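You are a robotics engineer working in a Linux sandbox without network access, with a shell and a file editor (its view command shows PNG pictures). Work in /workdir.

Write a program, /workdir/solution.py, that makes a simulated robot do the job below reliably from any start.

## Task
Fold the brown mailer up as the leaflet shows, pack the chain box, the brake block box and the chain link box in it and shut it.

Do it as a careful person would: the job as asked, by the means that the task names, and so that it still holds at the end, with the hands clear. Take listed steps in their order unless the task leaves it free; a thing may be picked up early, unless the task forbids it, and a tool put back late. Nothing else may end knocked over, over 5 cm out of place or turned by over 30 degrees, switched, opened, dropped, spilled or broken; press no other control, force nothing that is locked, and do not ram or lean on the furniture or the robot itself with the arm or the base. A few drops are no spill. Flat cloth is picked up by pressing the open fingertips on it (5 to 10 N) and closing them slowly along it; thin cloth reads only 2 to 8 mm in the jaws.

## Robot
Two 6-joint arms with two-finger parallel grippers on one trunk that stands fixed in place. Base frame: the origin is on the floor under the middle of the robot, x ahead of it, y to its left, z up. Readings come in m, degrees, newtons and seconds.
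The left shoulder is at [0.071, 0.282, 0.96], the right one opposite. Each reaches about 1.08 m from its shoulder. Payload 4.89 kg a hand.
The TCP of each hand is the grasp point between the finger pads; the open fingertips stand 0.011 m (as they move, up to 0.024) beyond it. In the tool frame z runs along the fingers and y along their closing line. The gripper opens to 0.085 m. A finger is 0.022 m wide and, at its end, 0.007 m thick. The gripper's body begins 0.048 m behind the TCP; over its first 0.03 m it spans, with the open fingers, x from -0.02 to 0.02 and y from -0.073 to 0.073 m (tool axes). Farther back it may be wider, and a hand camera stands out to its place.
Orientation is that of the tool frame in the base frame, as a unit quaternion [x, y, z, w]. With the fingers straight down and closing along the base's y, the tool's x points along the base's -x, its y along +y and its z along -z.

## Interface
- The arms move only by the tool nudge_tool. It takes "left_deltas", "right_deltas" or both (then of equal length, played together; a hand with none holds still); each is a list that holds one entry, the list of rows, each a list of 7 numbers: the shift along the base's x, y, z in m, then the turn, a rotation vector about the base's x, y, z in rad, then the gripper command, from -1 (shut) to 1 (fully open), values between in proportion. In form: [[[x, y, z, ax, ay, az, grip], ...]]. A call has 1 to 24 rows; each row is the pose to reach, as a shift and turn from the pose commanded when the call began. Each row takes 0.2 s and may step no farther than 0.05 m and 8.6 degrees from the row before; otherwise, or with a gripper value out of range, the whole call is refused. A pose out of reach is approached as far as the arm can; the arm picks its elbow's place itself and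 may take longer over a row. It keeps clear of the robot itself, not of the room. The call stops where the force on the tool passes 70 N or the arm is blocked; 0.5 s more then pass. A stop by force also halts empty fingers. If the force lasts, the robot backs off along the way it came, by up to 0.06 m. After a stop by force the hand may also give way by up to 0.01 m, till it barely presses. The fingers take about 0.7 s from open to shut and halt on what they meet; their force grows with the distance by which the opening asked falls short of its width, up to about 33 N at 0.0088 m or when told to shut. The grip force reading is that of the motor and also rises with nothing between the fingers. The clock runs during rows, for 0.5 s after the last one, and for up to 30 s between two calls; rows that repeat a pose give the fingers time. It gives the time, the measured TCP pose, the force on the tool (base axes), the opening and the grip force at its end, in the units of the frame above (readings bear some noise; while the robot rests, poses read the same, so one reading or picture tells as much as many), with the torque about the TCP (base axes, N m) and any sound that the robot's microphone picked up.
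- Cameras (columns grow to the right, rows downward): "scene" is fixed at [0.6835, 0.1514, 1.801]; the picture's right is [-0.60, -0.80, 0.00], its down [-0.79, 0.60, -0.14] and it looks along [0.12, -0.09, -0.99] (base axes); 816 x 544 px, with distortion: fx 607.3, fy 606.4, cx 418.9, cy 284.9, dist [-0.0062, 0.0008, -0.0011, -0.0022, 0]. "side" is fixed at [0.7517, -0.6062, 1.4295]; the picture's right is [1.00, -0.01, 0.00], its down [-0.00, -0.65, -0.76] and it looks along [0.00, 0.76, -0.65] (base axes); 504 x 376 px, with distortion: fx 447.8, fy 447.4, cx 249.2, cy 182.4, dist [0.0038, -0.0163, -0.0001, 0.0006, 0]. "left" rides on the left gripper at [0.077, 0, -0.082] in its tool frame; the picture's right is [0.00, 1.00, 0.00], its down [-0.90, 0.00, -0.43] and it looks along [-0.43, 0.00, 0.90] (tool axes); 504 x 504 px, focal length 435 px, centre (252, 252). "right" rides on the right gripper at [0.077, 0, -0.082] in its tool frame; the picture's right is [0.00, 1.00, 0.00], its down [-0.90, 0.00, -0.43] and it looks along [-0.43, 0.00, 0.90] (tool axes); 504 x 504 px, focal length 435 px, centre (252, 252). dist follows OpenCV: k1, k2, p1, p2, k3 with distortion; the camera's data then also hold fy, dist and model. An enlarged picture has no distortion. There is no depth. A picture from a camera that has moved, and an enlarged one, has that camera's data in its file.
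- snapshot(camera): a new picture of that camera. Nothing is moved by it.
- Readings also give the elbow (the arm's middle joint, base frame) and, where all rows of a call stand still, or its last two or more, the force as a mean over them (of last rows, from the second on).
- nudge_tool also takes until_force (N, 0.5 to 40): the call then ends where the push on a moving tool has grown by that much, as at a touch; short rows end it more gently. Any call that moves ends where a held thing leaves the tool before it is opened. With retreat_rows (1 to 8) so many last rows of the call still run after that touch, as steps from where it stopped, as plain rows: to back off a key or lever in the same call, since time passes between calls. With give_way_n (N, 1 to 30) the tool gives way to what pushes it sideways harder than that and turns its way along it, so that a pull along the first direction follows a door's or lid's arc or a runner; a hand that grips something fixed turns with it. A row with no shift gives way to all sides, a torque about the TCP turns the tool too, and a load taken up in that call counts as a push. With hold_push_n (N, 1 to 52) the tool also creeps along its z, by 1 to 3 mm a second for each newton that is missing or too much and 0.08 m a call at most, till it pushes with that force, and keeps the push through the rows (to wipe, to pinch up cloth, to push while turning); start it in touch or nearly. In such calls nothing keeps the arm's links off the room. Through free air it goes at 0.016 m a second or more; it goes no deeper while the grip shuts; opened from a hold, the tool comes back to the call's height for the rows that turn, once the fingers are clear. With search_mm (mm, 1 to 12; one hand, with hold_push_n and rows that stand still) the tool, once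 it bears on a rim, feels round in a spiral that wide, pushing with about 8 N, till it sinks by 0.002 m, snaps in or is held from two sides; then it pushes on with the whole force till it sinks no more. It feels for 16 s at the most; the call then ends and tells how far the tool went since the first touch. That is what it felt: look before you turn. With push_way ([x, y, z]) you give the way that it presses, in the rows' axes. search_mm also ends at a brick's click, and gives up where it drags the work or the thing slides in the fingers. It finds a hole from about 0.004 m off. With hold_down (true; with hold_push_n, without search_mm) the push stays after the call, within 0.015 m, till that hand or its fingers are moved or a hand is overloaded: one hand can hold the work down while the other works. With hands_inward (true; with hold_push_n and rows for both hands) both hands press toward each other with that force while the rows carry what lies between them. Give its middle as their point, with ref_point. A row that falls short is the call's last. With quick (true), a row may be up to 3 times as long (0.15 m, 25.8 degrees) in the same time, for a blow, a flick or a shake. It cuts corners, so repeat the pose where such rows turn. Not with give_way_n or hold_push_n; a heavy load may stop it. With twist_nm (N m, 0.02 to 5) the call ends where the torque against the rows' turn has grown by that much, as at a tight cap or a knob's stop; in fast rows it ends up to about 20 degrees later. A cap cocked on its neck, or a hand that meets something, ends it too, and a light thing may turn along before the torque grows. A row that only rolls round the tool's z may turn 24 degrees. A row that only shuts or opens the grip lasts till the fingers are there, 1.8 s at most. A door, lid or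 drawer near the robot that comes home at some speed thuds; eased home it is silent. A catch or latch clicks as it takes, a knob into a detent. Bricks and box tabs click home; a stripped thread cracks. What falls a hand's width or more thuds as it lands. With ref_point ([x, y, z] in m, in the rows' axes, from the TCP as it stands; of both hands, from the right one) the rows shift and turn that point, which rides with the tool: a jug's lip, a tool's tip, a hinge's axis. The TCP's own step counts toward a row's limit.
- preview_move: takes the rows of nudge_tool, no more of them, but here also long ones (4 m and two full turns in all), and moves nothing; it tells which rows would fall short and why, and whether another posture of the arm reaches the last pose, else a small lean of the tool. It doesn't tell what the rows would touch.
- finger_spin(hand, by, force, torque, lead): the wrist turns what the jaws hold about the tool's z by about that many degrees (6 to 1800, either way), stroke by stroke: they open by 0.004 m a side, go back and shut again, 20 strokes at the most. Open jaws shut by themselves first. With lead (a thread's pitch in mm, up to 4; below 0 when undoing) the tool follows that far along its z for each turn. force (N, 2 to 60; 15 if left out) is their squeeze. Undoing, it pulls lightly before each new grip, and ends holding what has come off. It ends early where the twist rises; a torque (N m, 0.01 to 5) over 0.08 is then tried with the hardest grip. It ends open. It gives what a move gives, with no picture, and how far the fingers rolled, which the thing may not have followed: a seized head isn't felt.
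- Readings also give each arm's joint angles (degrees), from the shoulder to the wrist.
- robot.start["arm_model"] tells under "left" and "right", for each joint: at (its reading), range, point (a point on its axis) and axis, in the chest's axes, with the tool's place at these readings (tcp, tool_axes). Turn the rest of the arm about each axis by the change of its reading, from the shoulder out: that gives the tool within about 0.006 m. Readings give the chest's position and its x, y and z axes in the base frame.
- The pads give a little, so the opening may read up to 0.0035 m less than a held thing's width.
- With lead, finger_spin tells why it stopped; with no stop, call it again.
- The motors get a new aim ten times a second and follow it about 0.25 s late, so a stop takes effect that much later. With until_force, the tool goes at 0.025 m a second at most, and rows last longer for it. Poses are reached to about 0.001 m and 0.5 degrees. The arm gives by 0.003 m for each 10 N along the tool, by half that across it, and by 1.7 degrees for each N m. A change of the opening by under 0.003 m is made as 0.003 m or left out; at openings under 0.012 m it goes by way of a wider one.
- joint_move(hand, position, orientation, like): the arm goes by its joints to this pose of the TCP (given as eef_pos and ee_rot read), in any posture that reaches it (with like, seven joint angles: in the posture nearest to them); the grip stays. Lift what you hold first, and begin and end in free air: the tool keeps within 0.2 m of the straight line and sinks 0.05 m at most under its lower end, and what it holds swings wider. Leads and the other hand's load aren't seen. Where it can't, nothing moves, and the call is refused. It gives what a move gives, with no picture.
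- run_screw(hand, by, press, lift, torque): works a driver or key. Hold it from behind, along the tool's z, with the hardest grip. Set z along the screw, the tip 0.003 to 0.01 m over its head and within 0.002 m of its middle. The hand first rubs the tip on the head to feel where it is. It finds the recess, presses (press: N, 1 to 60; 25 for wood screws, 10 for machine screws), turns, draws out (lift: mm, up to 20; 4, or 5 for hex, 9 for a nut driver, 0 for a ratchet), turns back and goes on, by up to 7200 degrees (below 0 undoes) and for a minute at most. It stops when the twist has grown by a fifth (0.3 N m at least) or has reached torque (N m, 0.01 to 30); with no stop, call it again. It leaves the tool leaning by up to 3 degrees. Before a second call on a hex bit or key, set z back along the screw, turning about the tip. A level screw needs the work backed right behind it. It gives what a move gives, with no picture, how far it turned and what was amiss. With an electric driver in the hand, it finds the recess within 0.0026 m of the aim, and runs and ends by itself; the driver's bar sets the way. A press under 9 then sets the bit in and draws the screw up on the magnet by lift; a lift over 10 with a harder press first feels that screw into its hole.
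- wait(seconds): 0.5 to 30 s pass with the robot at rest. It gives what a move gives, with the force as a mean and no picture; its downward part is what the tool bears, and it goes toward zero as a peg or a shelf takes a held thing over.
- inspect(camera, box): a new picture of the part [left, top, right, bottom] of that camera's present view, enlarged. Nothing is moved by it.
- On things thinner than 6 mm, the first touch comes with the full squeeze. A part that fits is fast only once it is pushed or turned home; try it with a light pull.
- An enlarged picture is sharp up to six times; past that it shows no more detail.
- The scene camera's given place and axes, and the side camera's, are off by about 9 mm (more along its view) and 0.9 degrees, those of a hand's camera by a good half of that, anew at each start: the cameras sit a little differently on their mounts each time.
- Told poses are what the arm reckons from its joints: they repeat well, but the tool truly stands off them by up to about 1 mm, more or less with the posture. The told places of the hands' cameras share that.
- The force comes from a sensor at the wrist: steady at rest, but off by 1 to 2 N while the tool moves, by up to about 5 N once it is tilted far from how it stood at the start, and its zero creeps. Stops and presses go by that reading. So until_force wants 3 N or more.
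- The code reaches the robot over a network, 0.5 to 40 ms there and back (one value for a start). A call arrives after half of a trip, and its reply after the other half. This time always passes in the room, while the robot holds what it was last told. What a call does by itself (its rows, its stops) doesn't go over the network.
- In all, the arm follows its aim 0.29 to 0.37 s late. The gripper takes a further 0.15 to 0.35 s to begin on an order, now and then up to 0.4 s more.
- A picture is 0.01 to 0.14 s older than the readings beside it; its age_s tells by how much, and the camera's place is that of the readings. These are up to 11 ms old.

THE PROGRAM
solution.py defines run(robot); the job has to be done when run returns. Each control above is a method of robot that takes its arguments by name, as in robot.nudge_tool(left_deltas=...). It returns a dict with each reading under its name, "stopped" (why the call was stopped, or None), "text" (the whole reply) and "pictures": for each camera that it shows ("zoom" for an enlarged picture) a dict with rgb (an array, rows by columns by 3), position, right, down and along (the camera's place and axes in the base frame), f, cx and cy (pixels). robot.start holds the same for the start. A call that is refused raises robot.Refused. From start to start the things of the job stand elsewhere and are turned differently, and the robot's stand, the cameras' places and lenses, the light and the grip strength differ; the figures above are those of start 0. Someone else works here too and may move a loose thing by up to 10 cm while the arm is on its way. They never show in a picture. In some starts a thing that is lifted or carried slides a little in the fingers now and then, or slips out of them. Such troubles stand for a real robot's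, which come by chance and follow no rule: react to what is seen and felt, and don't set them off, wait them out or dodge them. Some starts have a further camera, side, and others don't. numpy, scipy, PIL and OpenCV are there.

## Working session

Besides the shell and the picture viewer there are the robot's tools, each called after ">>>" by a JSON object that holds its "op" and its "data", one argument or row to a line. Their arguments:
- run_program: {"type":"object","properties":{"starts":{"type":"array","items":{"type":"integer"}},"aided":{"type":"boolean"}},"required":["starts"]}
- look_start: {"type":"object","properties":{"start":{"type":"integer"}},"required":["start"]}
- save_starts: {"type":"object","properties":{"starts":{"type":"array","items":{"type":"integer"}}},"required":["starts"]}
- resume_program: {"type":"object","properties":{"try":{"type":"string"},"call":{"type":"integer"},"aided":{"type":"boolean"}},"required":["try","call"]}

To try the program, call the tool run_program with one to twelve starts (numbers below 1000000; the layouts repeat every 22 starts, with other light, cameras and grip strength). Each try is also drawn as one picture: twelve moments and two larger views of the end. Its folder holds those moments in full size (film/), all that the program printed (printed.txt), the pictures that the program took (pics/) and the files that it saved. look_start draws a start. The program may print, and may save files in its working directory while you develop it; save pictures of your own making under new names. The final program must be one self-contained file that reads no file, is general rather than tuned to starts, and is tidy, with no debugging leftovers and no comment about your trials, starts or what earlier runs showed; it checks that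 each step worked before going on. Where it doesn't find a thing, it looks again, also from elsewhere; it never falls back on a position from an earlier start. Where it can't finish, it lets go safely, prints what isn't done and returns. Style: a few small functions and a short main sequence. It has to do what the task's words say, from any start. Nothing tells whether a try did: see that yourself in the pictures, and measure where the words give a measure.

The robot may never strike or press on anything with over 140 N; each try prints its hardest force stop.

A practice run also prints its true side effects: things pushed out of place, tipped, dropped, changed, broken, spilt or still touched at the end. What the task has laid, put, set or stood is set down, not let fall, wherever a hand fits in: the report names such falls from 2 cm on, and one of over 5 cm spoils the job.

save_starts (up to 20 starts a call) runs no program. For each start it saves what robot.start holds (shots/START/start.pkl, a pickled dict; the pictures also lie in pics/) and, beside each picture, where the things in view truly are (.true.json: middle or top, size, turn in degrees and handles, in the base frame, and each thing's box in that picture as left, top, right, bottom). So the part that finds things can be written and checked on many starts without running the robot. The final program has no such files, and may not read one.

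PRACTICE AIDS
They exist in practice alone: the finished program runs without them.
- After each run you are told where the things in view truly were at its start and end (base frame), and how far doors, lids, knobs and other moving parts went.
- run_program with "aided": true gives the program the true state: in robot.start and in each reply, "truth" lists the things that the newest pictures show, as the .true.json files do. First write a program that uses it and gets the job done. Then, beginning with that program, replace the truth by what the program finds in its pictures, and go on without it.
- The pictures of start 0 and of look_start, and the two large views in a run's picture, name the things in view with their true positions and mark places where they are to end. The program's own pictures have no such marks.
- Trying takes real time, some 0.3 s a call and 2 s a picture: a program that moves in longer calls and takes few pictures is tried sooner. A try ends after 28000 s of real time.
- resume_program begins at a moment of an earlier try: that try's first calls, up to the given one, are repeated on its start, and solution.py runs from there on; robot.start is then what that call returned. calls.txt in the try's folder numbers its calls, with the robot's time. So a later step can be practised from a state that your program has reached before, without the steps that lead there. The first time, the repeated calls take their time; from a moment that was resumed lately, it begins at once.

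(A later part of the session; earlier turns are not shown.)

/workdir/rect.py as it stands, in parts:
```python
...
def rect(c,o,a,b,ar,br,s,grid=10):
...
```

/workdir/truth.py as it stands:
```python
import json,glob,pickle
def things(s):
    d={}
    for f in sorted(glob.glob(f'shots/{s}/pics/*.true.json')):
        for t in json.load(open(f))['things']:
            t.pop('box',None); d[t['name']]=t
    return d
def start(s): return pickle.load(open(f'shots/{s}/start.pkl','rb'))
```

View /workdir/tmp/a.jpg

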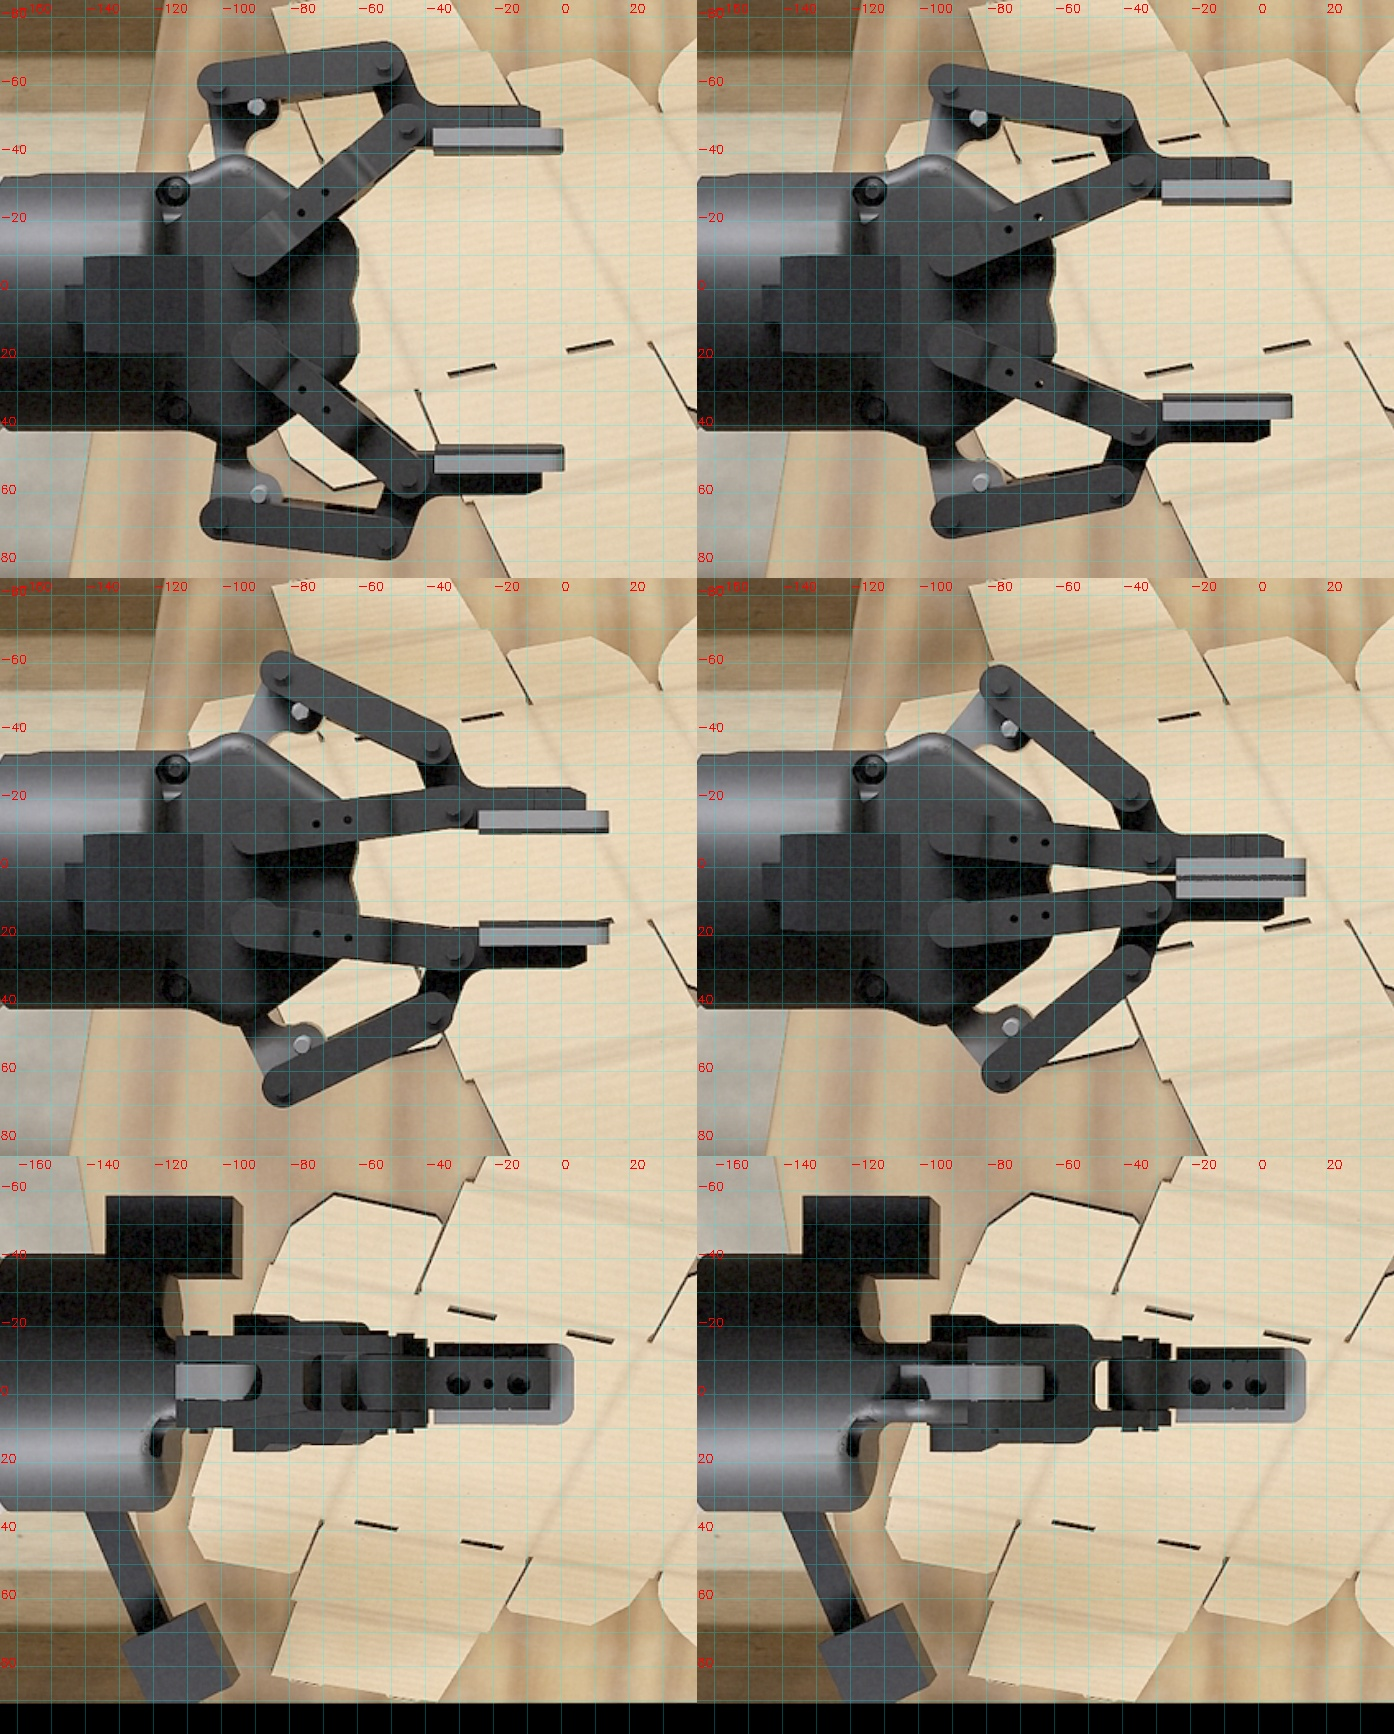

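View /workdir/tmp/b.jpg

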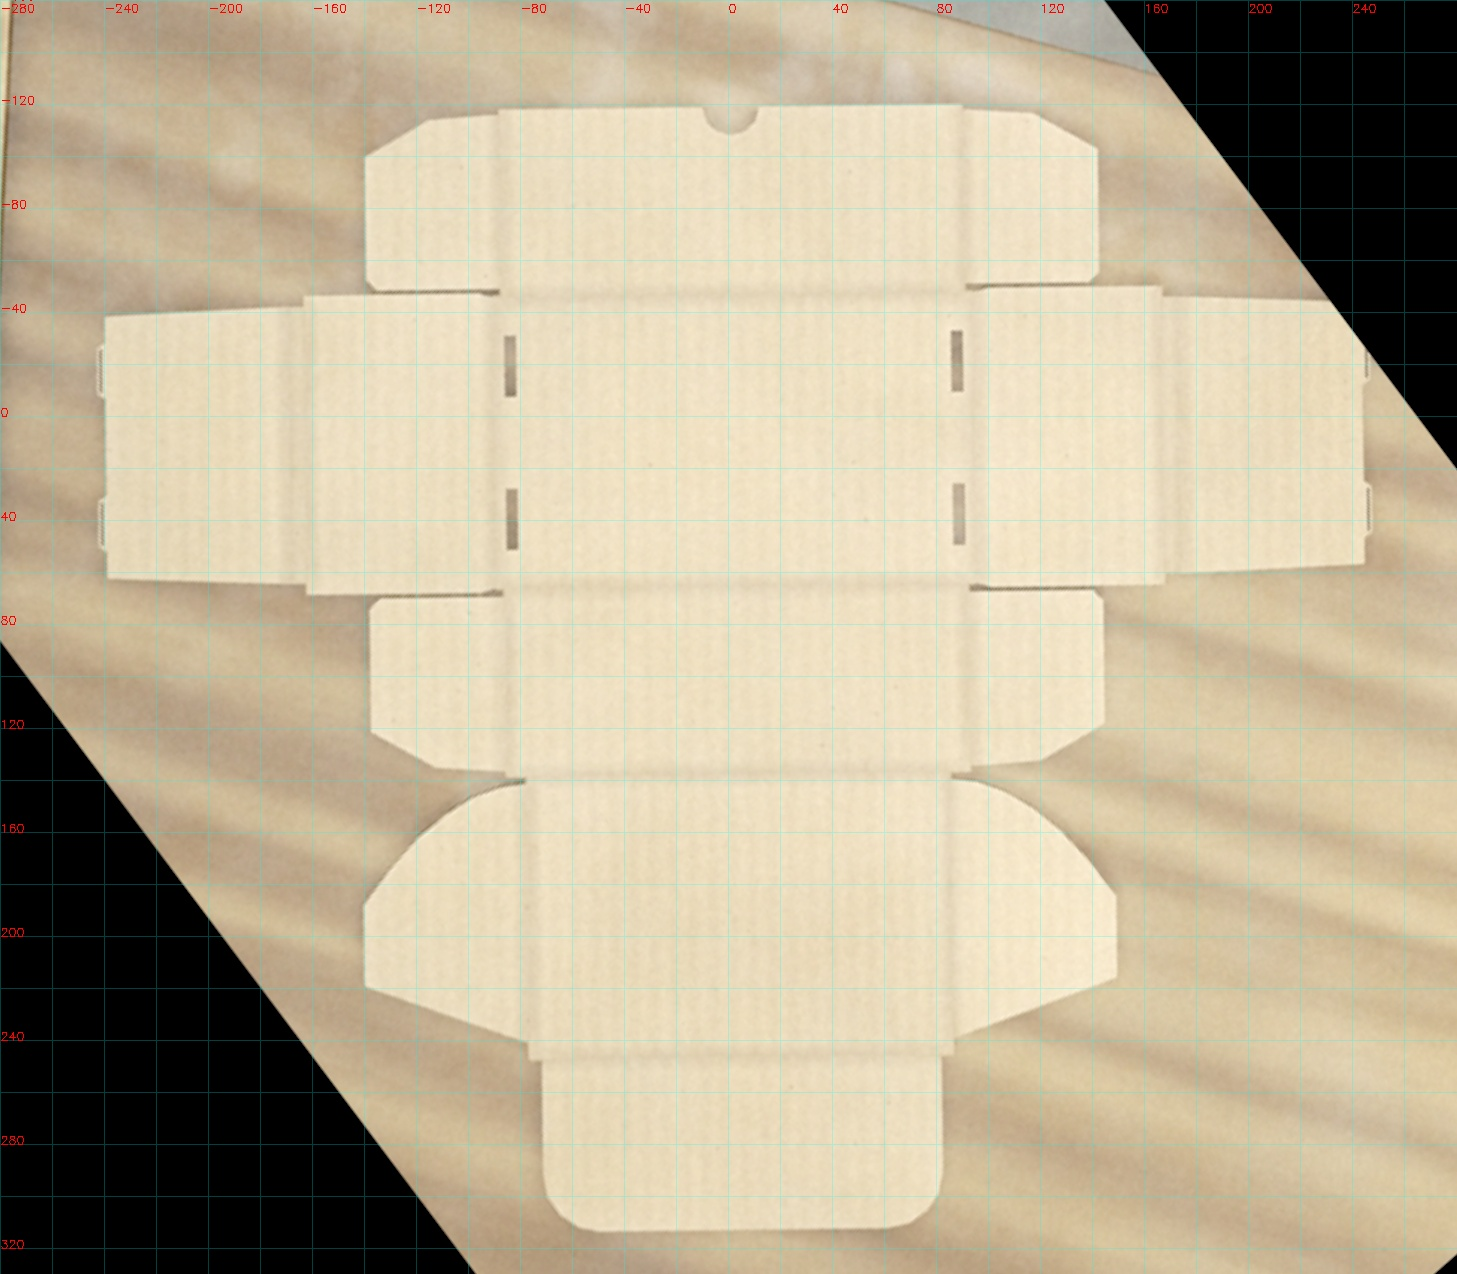

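```bash
cd /workdir
cat > lib.py <<'E'
import numpy as np, cv2, time
from scipy.spatial.transform import Rotation as Rot
HANDS=('left','right')
def unit(v):
    v=np.array(v,float); return v/np.linalg.norm(v)
def sin(a): return np.sin(np.radians(a))
def cos(a): return np.cos(np.radians(a))
def aim(z,cam):
    z=unit(z); y=unit(np.cross(z,cam)); return Rot.from_matrix(np.c_[np.cross(y,z),y,z])
def turn(axis,deg): return Rot.from_rotvec(unit(axis)*np.radians(deg))
def reach(gap): return np.interp(gap,[0,15,25,40,55,70,85],[24,24.2,24,22.7,20.4,16.7,11])
class Rig:
    def __init__(s,robot):
        s.robot=robot; s.last=robot.start
        s.origin=np.array([0,0,740.]); s.frame=Rot.identity()
        s.pos={};s.rot={};s.gap={}
        for h in HANDS:
            s.sync(h); s.gap[h]=min(85,s.last[h+'_opening']*1000)
            if s.gap[h]<5: s.gap[h]=0
    def sync(s,h):
        s.pos[h]=np.array(s.last[h+'_eef_pos'])*1000; s.rot[h]=Rot.from_quat(s.last[h+'_ee_rot'])
    def tip(s,h):
        r=s.frame.inv()*s.rot[h]
        return s.frame.inv().apply(s.pos[h]-s.origin)+r.apply([0,0,reach(s.gap[h])]),r,s.gap[h]
    def real(s,h):
        r=s.frame.inv()*Rot.from_quat(s.last[h+'_ee_rot'])
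        return s.frame.inv().apply(np.array(s.last[h+'_eef_pos'])*1000-s.origin)+r.apply([0,0,reach(s.last[h+'_opening']*1000)])
    def force(s,h): return s.frame.inv().apply(s.last[h+'_ft_force'])
    def tcp(s,p,r,gap):
        return s.origin+s.frame.apply(np.array(p,float)-r.apply([0,0,reach(gap)])),s.frame*r
    def move(s,speed=150,spin=40,**kw):
        paths={h:kw.pop(h) for h in HANDS if h in kw}
        paths={h:(w if isinstance(w,list) else [w]) for h,w in paths.items()}
        rows={h:[] for h in paths}; cur={h:s.tip(h) for h in paths}
        for i in range(max(map(len,paths.values()))):
            nxt={}
            for h,w in paths.items():
                t=tuple(w[min(i,len(w)-1)])+(None,None)
                nxt[h]=[cur[h][k] if t[k] is None else t[k] for k in range(3)]; nxt[h][0]=np.array(nxt[h][0],float)
            n=int(np.ceil(max(max(np.linalg.norm(nxt[h][0]-cur[h][0])/(speed*.2),np.degrees((nxt[h][1]*cur[h][1].inv()).magnitude())/(spin*.2),1) for h in paths)-1e-6))
            for h in paths:
                (p,r,g),(P,R,G)=cur[h],nxt[h]; w=(R*r.inv()).as_rotvec()
                for t in np.arange(1,n+1)/n:
                    gg=g+(G-g)*t
                    rows[h].append((*s.tcp(p+(P-p)*t,Rot.from_rotvec(w*t)*r,gg),gg))
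            cur=nxt
        total=len(next(iter(rows.values())))
        for a in range(0,total,24):
            args={h+'_deltas':[[[*map(float,(p-s.pos[h])/1000),*map(float,(r*s.rot[h].inv()).as_rotvec()),float(np.clip(g/42.5-1,-1,1))] for p,r,g in w[a:a+24]]] for h,w in rows.items()}
            s.last=s.robot.nudge_tool(**args,**kw)
            for h,w in rows.items(): s.pos[h],s.rot[h],s.gap[h]=w[a:a+24][-1]
            extra=[l for l in s.last['text'].split('\n') if not l.startswith(('left_','right_','chest','time'))]
            if extra: print('   >>',extra)
            if s.last['stopped']:
                for h in rows: s.sync(h)
                return False
        return True
    def jump(s,h,p,r,**kw):
        P,R=s.tcp(p,r,s.gap[h])
        s.last=s.robot.joint_move(hand=h,position=list(P/1000),orientation=list(R.as_quat()),**kw)
        s.pos[h],s.rot[h]=P,R
# ---- dev
np.set_printoptions(precision=1,suppress=True,linewidth=200)
def true_frame(g,truth=None):
    T={t['name']:t for t in truth or g.last['truth']}; m=T['brown mailer']
    g.origin=np.array([*m['centre'][:2],.74])*1000; g.frame=turn([0,0,1],m['yaw']+90)
def log(g,tag='',snap=None):
    r=g.robot.snapshot(camera=snap) if snap else g.last
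    o=f"{tag} t={g.last['time']:.0f}"
    for h in HANDS: o+=f" {h[0].upper()}{g.real(h)} F{g.force(h)} o{g.last[h+'_opening']*1000:.1f}"
    for t in r.get('truth',[]):
        if 'now' in t: o+=' '+''.join(w[0] for w in t['name'].split()[2:])+f"={t['now']:.0f}"
        elif t['name']=='brown mailer': o+=f" M{g.frame.inv().apply(np.array(t['centre'])*1000-g.origin)}y{t['yaw']+90:.0f}t{t['tilt']}"
    print(o)
def zoom(g,name,p=(0,0,40),size=330,cam='side'):
    c=CAMS.get(cam) or g.robot.snapshot(camera=cam)['pictures'][cam]; CAMS[cam]=c
    d=(g.origin+g.frame.apply(p))/1000-c['position']; z=d@c['along']
    u,v=c['cx']+c['f']*(d@c['right'])/z,c['cy']+c['f']*(d@c['down'])/z; w=c['f']*size/2000/z
    H,W=c['rgb'].shape[:2]
    r=g.robot.inspect(camera=cam,box=[int(max(0,u-w)),int(max(0,v-w*H/W)),int(min(W,u+w)),int(min(H,v+w*H/W))])
    cv2.imwrite(f'z_{name}.jpg',r['pictures']['zoom']['rgb'][...,::-1]); return r
CAMS={}
E
cat > exp.py <<'E'
def run(robot):
    g=Rig(robot); true_frame(g); log(g,'start')
    RH=aim([0.2,.7,-1],[-1,0,0]); RL=aim([0,-.5,-1],[-1,0,0])
    g.move(right=((30,-40,40),RH,0),left=((-150,60,60),RL,0)); log(g,'above')
    g.move(right=((30,-40,12),)); 
    g.move(right=((30,-40,-5),),until_force=5,speed=10); log(g,'touch')
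    p=g.tip('right')[0]
    g.move(right=(p-[0,0,5],)); log(g,'press')
    RL=aim([0.0,0,-1],[0,1,0])
    g.move(left=((-142,60,10),RL)); log(g,'l')
    g.move(left=((-142,60,-5),),until_force=4,speed=10); log(g,'touch')
    z=g.real('left')[2]
    g.move(left=((-142,60,z+1.2),)); log(g,'up')
    g.move(left=((-125,60,z+1.2),),until_force=4,speed=8); log(g,'edge')
    p=g.tip('left')[0]
    g.move(left=(p+[.7,0,0],)); log(g,'edge')
    for a in (5,10,20,30,45):
        g.move(left=(p+[.7+71*(1-cos(a)),0,70*sin(a)],),speed=30); log(g,f'a{a}')
    log(g,'snap','scene'); zoom(g,'a')
E
cat > mk.sh <<'E'
cat lib.py ${1:-exp.py} > solution.py
E
sh mk.sh
```

```text
(no output)
```

>>> {"op": "run_program", "data": {
  "starts": [12],
  "aided": true
}}

```text
start 12: the program ran to its end; ended at 23 s after 17 calls; force stops 0; side effects: mailer is still touched; picture: runs/005_start12/film.png
truly, at the start (base frame, m): brown mailer middle [0.752, 0.211, 0.741], turned -90.0 degrees; chain box middle [0.687, -0.18, 0.758], turned 104.0 degrees; brown mailer inside top [0.756, 0.211, 0.743], turned -90.0 degrees; brake block box middle [0.772, -0.157, 0.758], turned 99.0 degrees; chain link box middle [0.857, -0.148, 0.757], turned 106.0 degrees; brown mailer left front ear middle [0.661, 0.326, 0.741], turned to -0.0 degrees (shut 90.0, open 0.0); brown mailer front wall middle [0.66, 0.211, 0.741], turned to 0.0 degrees (shut 90.0, open 0.0); brown mailer left outer wall middle [0.752, 0.341, 0.741], turned to -0.0 degrees (shut 90.0, open 0.0); brown mailer left wall top middle [0.752, 0.381, 0.741], turned to 0.0 degrees (shut 90.0, open 0.0); order board middle [0.773, -0.162, 0.744], turned 102.0 degrees; brown mailer left inner wall middle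 [0.752, 0.42, 0.741], turned to 0.0 degrees (shut 90.0, open 0.0); brown mailer right front ear middle [0.661, 0.096, 0.741], turned to -0.0 degrees (shut 90.0, open 0.0); brown mailer left back ear middle [0.844, 0.327, 0.741], turned to 0.0 degrees (shut 90.0, open 0.0); brown mailer back wall middle [0.846, 0.212, 0.741], turned to -0.0 degrees (shut 90.0, open 0.0); brown mailer right outer wall middle [0.753, 0.081, 0.741], turned to -0.0 degrees (shut 90.0, open 0.0); brown mailer right inner wall middle [0.753, 0.002, 0.741], turned to 0.0 degrees (shut 90.0, open 0.0)
truly, at the end (base frame, m): brown mailer middle [0.752, 0.211, 0.741], turned -90.0 degrees; chain box middle [0.687, -0.18, 0.758], turned 104.0 degrees; brown mailer inside top [0.756, 0.211, 0.743], turned -90.0 degrees; brake block box middle [0.772, -0.157, 0.758], turned 99.0 degrees; chain link box middle [0.857, -0.148, 0.757], turned 106.0 degrees; brown mailer right outer wall middle [0.753, 0.081, 0.742], turned to 0.0 degrees (shut 90.0, open 0.0); brown mailer back wall middle [0.846, 0.212, 0.741], turned to -0.0 degrees (shut 90.0, open 0.0); brown mailer right back ear middle [0.844, 0.096, 0.742], turned to 0.0 degrees (shut 90.0, open 0.0); brown mailer left front ear middle [0.661, 0.326, 0.742], turned to 0.0 degrees (shut 90.0, open 0.0); brown mailer front wall middle [0.66, 0.211, 0.741], turned to -0.0 degrees (shut 90.0, open 0.0); brown mailer right wall top middle [0.753, 0.042, 0.742], turned to -0.0 degrees (shut 90.0, open 0.0); brown mailer right front ear middle [0.661, 0.096, 0.742], turned to 0.0 degrees (shut 90.0, open 0.0); brown mailer left outer wall middle [0.752, 0.341, 0.741], turned to -0.0 degrees (shut 90.0, open 0.0); brown mailer right inner wall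 middle [0.753, 0.002, 0.741], turned to -0.0 degrees (shut 90.0, open 0.0); brown mailer lid middle [0.937, 0.212, 0.741], turned to 0.0 degrees (shut 90.0, open 0.0); brown mailer right lid wing middle [0.937, 0.103, 0.742], turned to 0.0 degrees (shut 90.0, open 0.0)
truly, parts that move: brown mailer left front ear turns from 90 (shut) to 0 (open) degrees: -0 at the start, -0 to -0 on the way, 0 at the end; brown mailer front wall turns from 90 (shut) to 0 (open) degrees: 0 at the start, 0 to 0 on the way, -0 at the end; brown mailer left outer wall turns from 90 (shut) to 0 (open) degrees: -0 at the start, -0 to -0 on the way, -0 at the end; brown mailer left wall top turns from 90 (shut) to 0 (open) degrees: 0 at the start, 0 to 0 on the way, 0 at the end; brown mailer left inner wall turns from 90 (shut) to 0 (open) degrees: 0 at the start, 0 to 0 on the way, 0 at the end; brown mailer right front ear turns from 90 (shut) to 0 (open) degrees: -0 at the start, -0 to -0 on the way, 0 at the end; brown mailer left back ear turns from 90 (shut) to 0 (open) degrees: 0 at the start, 0 to 0 on the way, 0 at the end; brown mailer back wall turns from 90 (shut) to 0 (open) degrees: -0 at the start, -0 to -0 on the way, -0 at the end
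  6.1] F[-0.6  1.1  2.8] o0.0 M[0. 0. 1.]y0t0 lfe=-0 fw=-0 row=0 bw=-0 rbe=0 rwt=-0 rfe=0 riw=-0 low=-0 l=-0 rlw=0
   >> ["left joints allow a turn about the tool's z of: [80.0, -260.0]"]
up t=14 L[-141.4   59.8    1.2] F[-0.1  0.3 -0.5] o0.0 R[ 29.6 -39.3   6.2] F[-0.4  1.   2.3] o0.0 M[0. 0. 1.]y0t0 lfe=-0 fw=-0 row=0 bw=-0 rbe=0 rwt=-0 rfe=0 riw=0 low=-0 l=0 rlw=0
   >> ["left joints allow a turn about the tool's z of: [80.0, -260.0]", "stopped in row 7 (left hand): the force on the tool changed by as much as was asked; the commanded pose now lies on the row's line, as far along as the tool got"]
edge t=16 L[-133.9   60.1    2.6] F[0.6 0.3 2.2] o0.0 R[ 29.5 -39.4   6.4] F[0.  1.  1.4] o0.0 M[0. 0. 1.]y0t0 lfe=0 fw=-0 row=0 bw=-0 rbe=0 rwt=-0 rfe=0 low=0 riw=-0 l=0 rlw=0
   >> ["left joints allow a turn about the tool's z of: [80.0, -260.0]"]
edge t=17 L[-134.4   60.2    2.1] F[-0.9  0.4  1.7] o0.0 R[ 29.5 -39.4   6.5] F[-0.7  1.   1.3] o0.0 M[0. 0. 1.]y0t0 lfe=0 fw=-0 row=0 bw=-0 rbe=0 rwt=-0 rfe=0 low=0 riw=-0 l=0 rlw=0
   >> ["left joints allow a turn about the tool's z of: [80.0, -260.0]"]
a5 t=18 L[-134.    60.2    6.8] F[ 0.4  0.5 -0.4] o0.0 R[ 29.5 -39.4   6.5] F[-0.6  0.6  0.9] o0.0 M[0. 0. 1.]y0t0 lfe=0 fw=0 row=0 bw=-0 rbe=0 rwt=-0 rfe=0 low=0 riw=-0 l=0 rlw=0
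   >> ["left joints allow a turn about the tool's z of: [80.0, -260.0]"]
a10 t=19 L[-132.9   60.3   12.7] F[-0.7  0.  -0.9] o0.0 R[ 29.5 -39.4   6.5] F[-0.7  0.5  0.9] o0.0 M[0. 0. 1.]y0t0 lfe=0 fw=-0 row=0 bw=-0 rbe=0 rwt=-0 rfe=0 low=0 riw=-0 l=0 rlw=0
   >> ["left joints allow a turn about the tool's z of: [80.0, -260.0]"]
a20 t=20 L[-129.6   60.5   25. ] F[-0.1 -0.1 -0.6] o0.0 R[ 29.5 -39.4   6.5] F[-0.6  0.6  1. ] o0.0 M[0. 0. 1.]y0t0 lfe=0 row=0 fw=-0 bw=-0 rbe=0 rwt=-0 rfe=0 low=-0 riw=-0 l=0 rlw=0
   >> ["left joints allow a turn about the tool's z of: [80.0, -260.0]"]
a30 t=22 L[-124.2   59.8   36.1] F[-0.1  0.2 -1.2] o0.0 R[ 29.5 -39.4   6.5] F[-0.6  0.3  1.3] o0.0 M[0. 0. 1.]y0t0 row=0 lfe=0 fw=-0 bw=-0 rbe=0 rwt=-0 rfe=0 low=-0 riw=-0 l=0 rlw=0
   >> ["left joints allow a turn about the tool's z of: [80.0, -260.0]"]
a45 t=23 L[-112.9   60.    50.9] F[-0.2  0.4 -0.5] o0.0 R[ 29.5 -39.4   6.5] F[-0.9  0.5  1.6] o0.0 M[0. 0. 1.]y0t0 row=0 bw=-0 rbe=0 lfe=0 fw=-0 rwt=-0 rfe=0 low=-0 riw=-0 l=0 rlw=0
snap t=23 L[-112.9   60.    50.9] F[-0.2  0.4 -0.5] o0.0 R[ 29.5 -39.4   6.5] F[-0.9  0.5  1.6] o0.0 M[0. 0. 1.]y0t0 row=0 bw=-0 rbe=0 lfe=0 fw=-0 rwt=-0 rfe=0 low=-0 riw=-0 l=0 rlw=0
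```

```bash
cd /workdir; grep -v "joints allow a turn about the tool's z of: [^s]*$" runs/005_start12/printed.txt | cut -c1-260 | head -12; ls runs/005_start12
```

```text
start t=0 L[-181.   117.4  238.4] F[0. 0. 0.] o85.3 R[ -48.9 -497.   275.9] F[0. 0. 0.] o85.3 M[0. 0. 1.]y0t0 lfe=-0 fw=0 low=-0 lwt=0 liw=0 rfe=-0 lbe=0 bw=-0 row=-0 riw=0
above t=4 L[-150.2   60.3   60.1] F[0.8 0.3 0.2] o0.0 R[ 29.9 -39.2  40.6] F[-0.4  0.1 -0.3] o0.0 M[0. 0. 1.]y0t0 row=-0 bw=-0 rbe=0 lfe=-0 fw=0 rwt=0 rfe=-0 riw=0 l=-0 rlw=0 low=-0
   >> ["right joints allow a turn about the tool's z of: [140.0, -200.0]", "stopped in row 6 (right hand): the force on the tool changed by as much as was asked; the commanded pose now lies on the row's line, as far along as the tool got"]
touch t=7 L[-150.2   60.3   60. ] F[1.  0.4 0.2] o0.0 R[ 29.6 -39.3   6.6] F[-0.4  0.8  1.3] o0.0 M[0. 0. 1.]y0t0 row=0 bw=-0 rbe=0 lfe=-0 rwt=-0 fw=0 rfe=0 riw=-0 l=0 rlw=0 low=-0
press t=8 L[-150.3   60.3   60.1] F[0.9 0.4 0.1] o0.0 R[ 29.6 -39.2   5.2] F[-1.6 -0.2  7.6] o0.0 M[0. 0. 1.]y0t0 row=0 bw=-0 rbe=0 lfe=-0 rwt=-0 fw=0 rfe=0 riw=0 l=0 rlw=0 low=-0
l t=11 L[-142.5   60.2   10.4] F[-0.4  0.4 -0.4] o0.0 R[ 29.6 -39.1   5.3] F[-1.6  0.3  7.6] o0.0 M[0. 0. 1.]y0t0 lfe=-0 row=0 fw=-0 bw=0 rbe=0 rwt=-0 rfe=0 riw=-0 low=-0 l=0 rlw=0
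   >> ["left joints allow a turn about the tool's z of: [80.0, -260.0]", "stopped in row 8 (left hand): the force on the tool changed by as much as was asked; the commanded pose now lies on the row's line, as far along as the tool got"]
touch t=13 L[-142.6   60.4    0.1] F[-0.3  0.6  0.4] o0.0 R[ 29.6 -39.3   6.1] F[-0.6  1.1  2.8] o0.0 M[0. 0. 1.]y0t0 lfe=-0 fw=-0 row=0 bw=-0 rbe=0 rwt=-0 rfe=0 riw=-0 low=-0 l=-0 rlw=0
up t=14 L[-141.4   59.8    1.2] F[-0.1  0.3 -0.5] o0.0 R[ 29.6 -39.3   6.2] F[-0.4  1.   2.3] o0.0 M[0. 0. 1.]y0t0 lfe=-0 fw=-0 row=0 bw=-0 rbe=0 rwt=-0 rfe=0 riw=0 low=-0 l=0 rlw=0
   >> ["left joints allow a turn about the tool's z of: [80.0, -260.0]", "stopped in row 7 (left hand): the force on the tool changed by as much as was asked; the commanded pose now lies on the row's line, as far along as the tool got"]
edge t=16 L[-133.9   60.1    2.6] F[0.6 0.3 2.2] o0.0 R[ 29.5 -39.4   6.4] F[0.  1.  1.4] o0.0 M[0. 0. 1.]y0t0 lfe=0 fw=-0 row=0 bw=-0 rbe=0 rwt=-0 rfe=0 low=0 riw=-0 l=0 rlw=0
edge t=17 L[-134.4   60.2    2.1] F[-0.9  0.4  1.7] o0.0 R[ 29.5 -39.4   6.5] F[-0.7  1.   1.3] o0.0 M[0. 0. 1.]y0t0 lfe=0 fw=-0 row=0 bw=-0 rbe=0 rwt=-0 rfe=0 low=0 riw=-0 l=0 rlw=0
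calls.txt
film
film.png
pics
printed.txt
solution.py
z_a.jpg
```

View /workdir/runs/005_start12/z_a.jpg

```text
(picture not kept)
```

```bash
cd /workdir && python - <<'E'
s=open('lib.py').read()
s=s.replace("""if not l.startswith(('left_','right_','chest','time'))]""","""if not l.startswith(('left_','right_','chest','time')) and 'joints allow' not in l and 'as much as was asked' not in l]""")
s=s.replace("""    for h in HANDS: o+=f" {h[0].upper()}{g.real(h)} F{g.force(h)} o{g.last[h+'_opening']*1000:.1f}\"""","""    f=lambda v:','.join(f'{x:.1f}' for x in v)
    for h in HANDS:
        if g.real(h)[2]<200: o+=f" {h[0].upper()}({f(g.real(h))}) F({f(g.force(h))}) o{g.last[h+'_opening']*1000:.1f}\"""")
s=s.replace("if 'now' in t: o+=","if 'now' in t:\n            if abs(t['now'])>=.5: o+=")
s=s.replace("""o+=f" M{g.frame.inv().apply(np.array(t['centre'])*1000-g.origin)}y{t['yaw']+90:.0f}t{t['tilt']}\"""","""o+=" M%.0f,%.0f,%.0f"%tuple(g.frame.inv().apply(np.array(t['centre'])*1000-g.origin))+f"y{t['yaw']+90:.0f}t{t['tilt']}\"""")
open('lib.py','w').write(s)
E
cat > exp.py <<'E'
def run(robot):
    g=Rig(robot); true_frame(g); log(g,'start')
    for nm,z in [('0',[0,0,-1])]+[(f'y{a}',[0,-sin(a),-cos(a)]) for a in (10,20,35,50)]+[(f'x{a}',[sin(a),0,-cos(a)]) for a in (10,20,35)]:
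        g.move(left=((-100,220,14),aim(z,[-1,0,0]),0))
        g.move(left=((-100,220,-5),),until_force=3,speed=15)
        g.move(left=[(None,)]*6,hold_push_n=4,push_way=[0,0,-1]); log(g,nm)
    RH=aim([0.2,.7,-1],[-1,0,0]); RL=aim([0.0,0,-1],[0,1,0])
    g.move(right=((30,-40,40),RH,0),left=((-142,60,40),RL,0))
    g.move(right=((30,-40,10),)); 
    g.move(right=[(None,)]*8,hold_push_n=20,push_way=[0,0,-1],hold_down=True); log(g,'hold')
    g.move(left=((-139,60,3),RL))
    g.move(left=[(None,)]*8,hold_push_n=4); log(g,'down')
    p=g.real('left'); g.sync('left')
    for i in range(8):
        g.move(left=[(g.tip('left')[0]+[1,0,0],)]); log(g,'edge')
    p=g.tip('left')[0]
    for a in (5,10,20,30):
        g.move(left=(p+[71*(1-cos(a)),0,70*sin(a)],),speed=30); log(g,f'a{a}')
E
sh mk.sh
```

```text
(no output)
```

>>> {"op": "run_program", "data": {
  "starts": [12],
  "aided": true
}}

```text
start 12: the program ran to its end; ended at 64 s after 41 calls; force stops 0; side effects: mailer is still touched; picture: runs/006_start12/film.png
truly, at the start (base frame, m): brown mailer middle [0.752, 0.211, 0.741], turned -90.0 degrees; chain box middle [0.687, -0.18, 0.758], turned 104.0 degrees; brown mailer inside top [0.756, 0.211, 0.743], turned -90.0 degrees; brake block box middle [0.772, -0.157, 0.758], turned 99.0 degrees; chain link box middle [0.857, -0.148, 0.757], turned 106.0 degrees; brown mailer left front ear middle [0.661, 0.326, 0.741], turned to -0.0 degrees (shut 90.0, open 0.0); brown mailer front wall middle [0.66, 0.211, 0.741], turned to 0.0 degrees (shut 90.0, open 0.0); brown mailer left outer wall middle [0.752, 0.341, 0.741], turned to -0.0 degrees (shut 90.0, open 0.0); brown mailer left wall top middle [0.752, 0.381, 0.741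], turned to 0.0 degrees (shut 90.0, open 0.0); order board middle [0.773, -0.162, 0.744], turned 102.0 degrees; brown mailer left inner wall middle [0.752, 0.42, 0.741], turned to 0.0 degrees (shut 90.0, open 0.0); brown mailer right front ear middle [0.661, 0.096, 0.741], turned to -0.0 degrees (shut 90.0, open 0.0); brown mailer left back ear middle [0.844, 0.327, 0.741], turned to 0.0 degrees (shut 90.0, open 0.0); brown mailer back wall middle [0.846, 0.212, 0.741], turned to -0.0 degrees (shut 90.0, open 0.0); brown mailer right outer wall middle [0.753, 0.081, 0.741], turned to -0.0 degrees (shut 90.0, open 0.0); brown mailer right inner wall middle [0.753, 0.002, 0.741], turned to 0.0 degrees (shut 90.0, open 0.0)
truly, at the end (base frame, m): brown mailer middle [0.754, 0.212, 0.741], turned -90.0 degrees; chain box middle [0.687, -0.18, 0.758], turned 104.0 degrees; brown mailer inside top [0.758, 0.212, 0.743], turned -90.0 degrees; brake block box middle [0.772, -0.157, 0.758], turned 99.0 degrees; chain link box middle [0.857, -0.148, 0.757], turned 106.0 degrees; brown mailer right outer wall middle [0.753, 0.082, 0.742], turned to 0.0 degrees (shut 90.0, open 0.0); brown mailer left front ear middle [0.663, 0.327, 0.742], turned to 0.0 degrees (shut 90.0, open 0.0); brown mailer front wall middle [0.662, 0.212, 0.741], turned to 0.0 degrees (shut 90.0, open 0.0); brown mailer back wall middle [0.847, 0.211, 0.742], turned to 0.0 degrees (shut 90.0, open 0.0); brown mailer right back ear middle [0.845, 0.096, 0.742], turned to 0.0 degrees (shut 90.0, open 0.0); brown mailer right wall top middle [0.753, 0.042, 0.742], turned to -0.0 degrees (shut 90.0, open 0.0); brown mailer right front ear middle [0.662, 0.097, 0.742], turned to 0.0 degrees (shut 90.0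, open 0.0); brown mailer left outer wall middle [0.755, 0.342, 0.742], turned to 0.0 degrees (shut 90.0, open 0.0); brown mailer right inner wall middle [0.753, 0.002, 0.742], turned to -0.0 degrees (shut 90.0, open 0.0); brown mailer right lid wing middle [0.938, 0.101, 0.742], turned to 0.0 degrees (shut 90.0, open 0.0); brown mailer lid middle [0.939, 0.21, 0.742], turned to -0.0 degrees (shut 90.0, open 0.0)
truly, parts that move: brown mailer left front ear turns from 90 (shut) to 0 (open) degrees: -0 at the start, -0 to -0 on the way, 0 at the end; brown mailer front wall turns from 90 (shut) to 0 (open) degrees: 0 at the start, 0 to 6.6 on the way, 0 at the end; brown mailer left outer wall turns from 90 (shut) to 0 (open) degrees: -0 at the start, -0 to -0 on the way, 0 at the end; brown mailer left wall top turns from 90 (shut) to 0 (open) degrees: 0 at the start, 0 to 0 on the way, 0 at the end; brown mailer left inner wall turns from 90 (shut) to 0 (open) degrees: 0 at the start, 0 to 0 on the way, 0 at the end; brown mailer right front ear turns from 90 (shut) to 0 (open) degrees: -0 at the start, -0 to -0 on the way, 0 at the end; brown mailer left back ear turns from 90 (shut) to 0 (open) degrees: 0 at the start, 0 to 0 on the way, 0 at the end; brown mailer back wall turns from 90 (shut) to 0 (open) degrees: -0 at the start, -0 to -0 on the way, 0 at the end
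start t=0 M0,0,1y0t0
0 t=6 L(-100.2,220.1,0.1) F(-0.4,0.1,2.4) o0.0 M0,0,1y0t0
y10 t=11 L(-99.4,220.3,0.7) F(-0.8,-0.3,4.3) o0.0 M0,0,1y0t0
y20 t=16 L(-100.2,220.1,1.3) F(-0.6,-0.3,4.9) o0.0 M0,0,1y0t0
y35 t=21 L(-100.4,219.6,2.6) F(0.3,-0.3,5.5) o0.0 M0,0,1y0t0
y50 t=26 L(-100.1,220.5,4.3) F(1.7,0.4,3.9) o0.0 M0,0,1y0t0
x10 t=31 L(-100.4,219.5,2.0) F(-1.4,0.2,4.1) o0.0 M0,0,1y0t0
x20 t=36 L(-99.7,220.6,3.9) F(-1.7,0.2,3.6) o0.0 M0,0,1y0t0
x35 t=40 L(-99.9,219.9,6.4) F(-1.5,1.0,4.6) o0.0 M0,0,1y0t0
hold t=48 L(-142.5,60.1,38.2) F(-0.3,0.4,-0.6) o0.0 R(29.9,-39.9,5.1) F(-5.7,-1.5,20.4) o0.0 M1,0,1y0t0
down t=52 L(-139.3,60.0,0.1) F(-0.9,0.8,6.0) o0.0 R(29.9,-39.9,5.1) F(-5.5,-1.4,20.1) o0.0 M1,0,1y0t0
edge t=52 L(-139.5,60.0,0.1) F(-3.6,0.1,6.7) o0.0 R(30.0,-39.9,5.1) F(-5.0,-1.1,19.9) o0.0 M1,0,1y0t0
edge t=53 L(-138.7,59.7,0.0) F(-4.1,1.2,7.4) o0.0 R(30.0,-39.9,5.1) F(-5.1,-1.1,19.8) o0.0 M1,0,1y0t0
edge t=54 L(-138.3,59.7,0.0) F(-4.5,-1.0,7.7) o0.0 R(30.0,-39.9,5.1) F(-4.7,-0.8,20.2) o0.0 M1,0,1y0t0
edge t=55 L(-136.5,59.7,0.1) F(-4.9,0.6,7.4) o0.0 R(30.0,-39.8,5.1) F(-4.8,-1.2,19.7) o0.0 M1,0,1y0t0
edge t=56 L(-136.5,59.7,0.1) F(-4.8,0.6,7.6) o0.0 R(30.0,-39.8,5.1) F(-4.5,-1.3,19.9) o0.0 M1,0,1y0t0
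edge t=57 L(-134.9,59.7,-0.1) F(-4.6,0.2,7.8) o0.0 R(30.0,-39.8,5.1) F(-4.9,-0.7,20.0) o0.0 M1,0,1y0t0
edge t=58 L(-134.7,59.6,-0.1) F(-4.9,-1.1,8.0) o0.0 R(30.0,-39.8,5.2) F(-4.5,-0.9,20.2) o0.0 M1,0,1y0t0
edge t=59 L(-134.4,59.8,0.0) F(-8.1,1.2,8.7) o0.0 R(30.0,-39.8,5.1) F(-4.2,-1.0,19.6) o0.0 M1,1,1y0t0
a5 t=60 L(-133.0,60.2,2.3) F(-4.7,1.1,-1.1) o0.0 R(30.3,-40.2,5.3) F(-3.3,-1.4,19.9) o0.0 M2,0,1y0t0 fw=2
a10 t=61 L(-131.8,60.3,8.7) F(-3.7,1.4,-1.9) o0.0 R(30.7,-40.3,5.2) F(-2.5,-1.9,19.9) o0.0 M2,1,1y0t0 fw=7
a20 t=62 L(-127.1,59.3,21.7) F(-0.1,0.1,-0.7) o0.0 R(30.7,-40.3,5.3) F(-2.5,-1.7,19.5) o0.0 M2,1,1y0t0
a30 t=64 L(-121.9,59.8,32.6) F(-0.5,0.3,-0.8) o0.0 R(30.7,-40.3,5.3) F(-2.3,-1.2,19.7) o0.0 M2,1,1y0t0
```

```bash
cd /workdir && cat > exp.py <<'E'
def run(robot):
    g=Rig(robot); true_frame(g); log(g,'start')
    RH=aim([0,.8,-1],[1,0,0]); RL=aim([0.0,0,-1],[-1,0,0])
    RH=aim([0,.8,-1],[-1,0,0])
    g.move(right=((38,-40,40),RH,0),left=((-144,40,40),RL,0))
    g.move(right=((38,-40,10),),left=((-144,40,4),)); 
    g.move(right=[(None,)]*8,hold_push_n=35,push_way=[0,0,-1],hold_down=True); log(g,'hold')
    g.move(left=((-144,40,-3),),until_force=3,speed=10); log(g,'down')
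    z=g.real('left')[2]
    g.move(left=((-142,40,z+.4),)); log(g,'down')
    g.move(left=[(None,)]*6,hold_push_n=8,push_way=[1,0,0]); log(g,'edge'); g.sync('left')
    p=g.tip('left')[0]
    g.move(left=[(p+[71*(1-cos(a)),0,70*sin(a)],) for a in (0,0,2,4,7,10,14,18,22,26,30)],hold_push_n=8,push_way=[1,0,0]); log(g,'lift');g.sync('left')
    for x in (-110,-90,-69,-110,-50,-100,-30,-100):
        g.move(left=((x,40,35),),speed=60); log(g,f'x{x}')
    g.last=robot.wait(seconds=10); log(g,'w')
    for x,z in ((-10,35),(-100,35),(-10,35),(-10,10),(-10,35),(-100,35)):
        g.move(left=((x,40,z),),speed=60); log(g,f'x{x}')
    g.last=robot.wait(seconds=10); log(g,'w')
E
sh mk.sh
```

```text
(no output)
```

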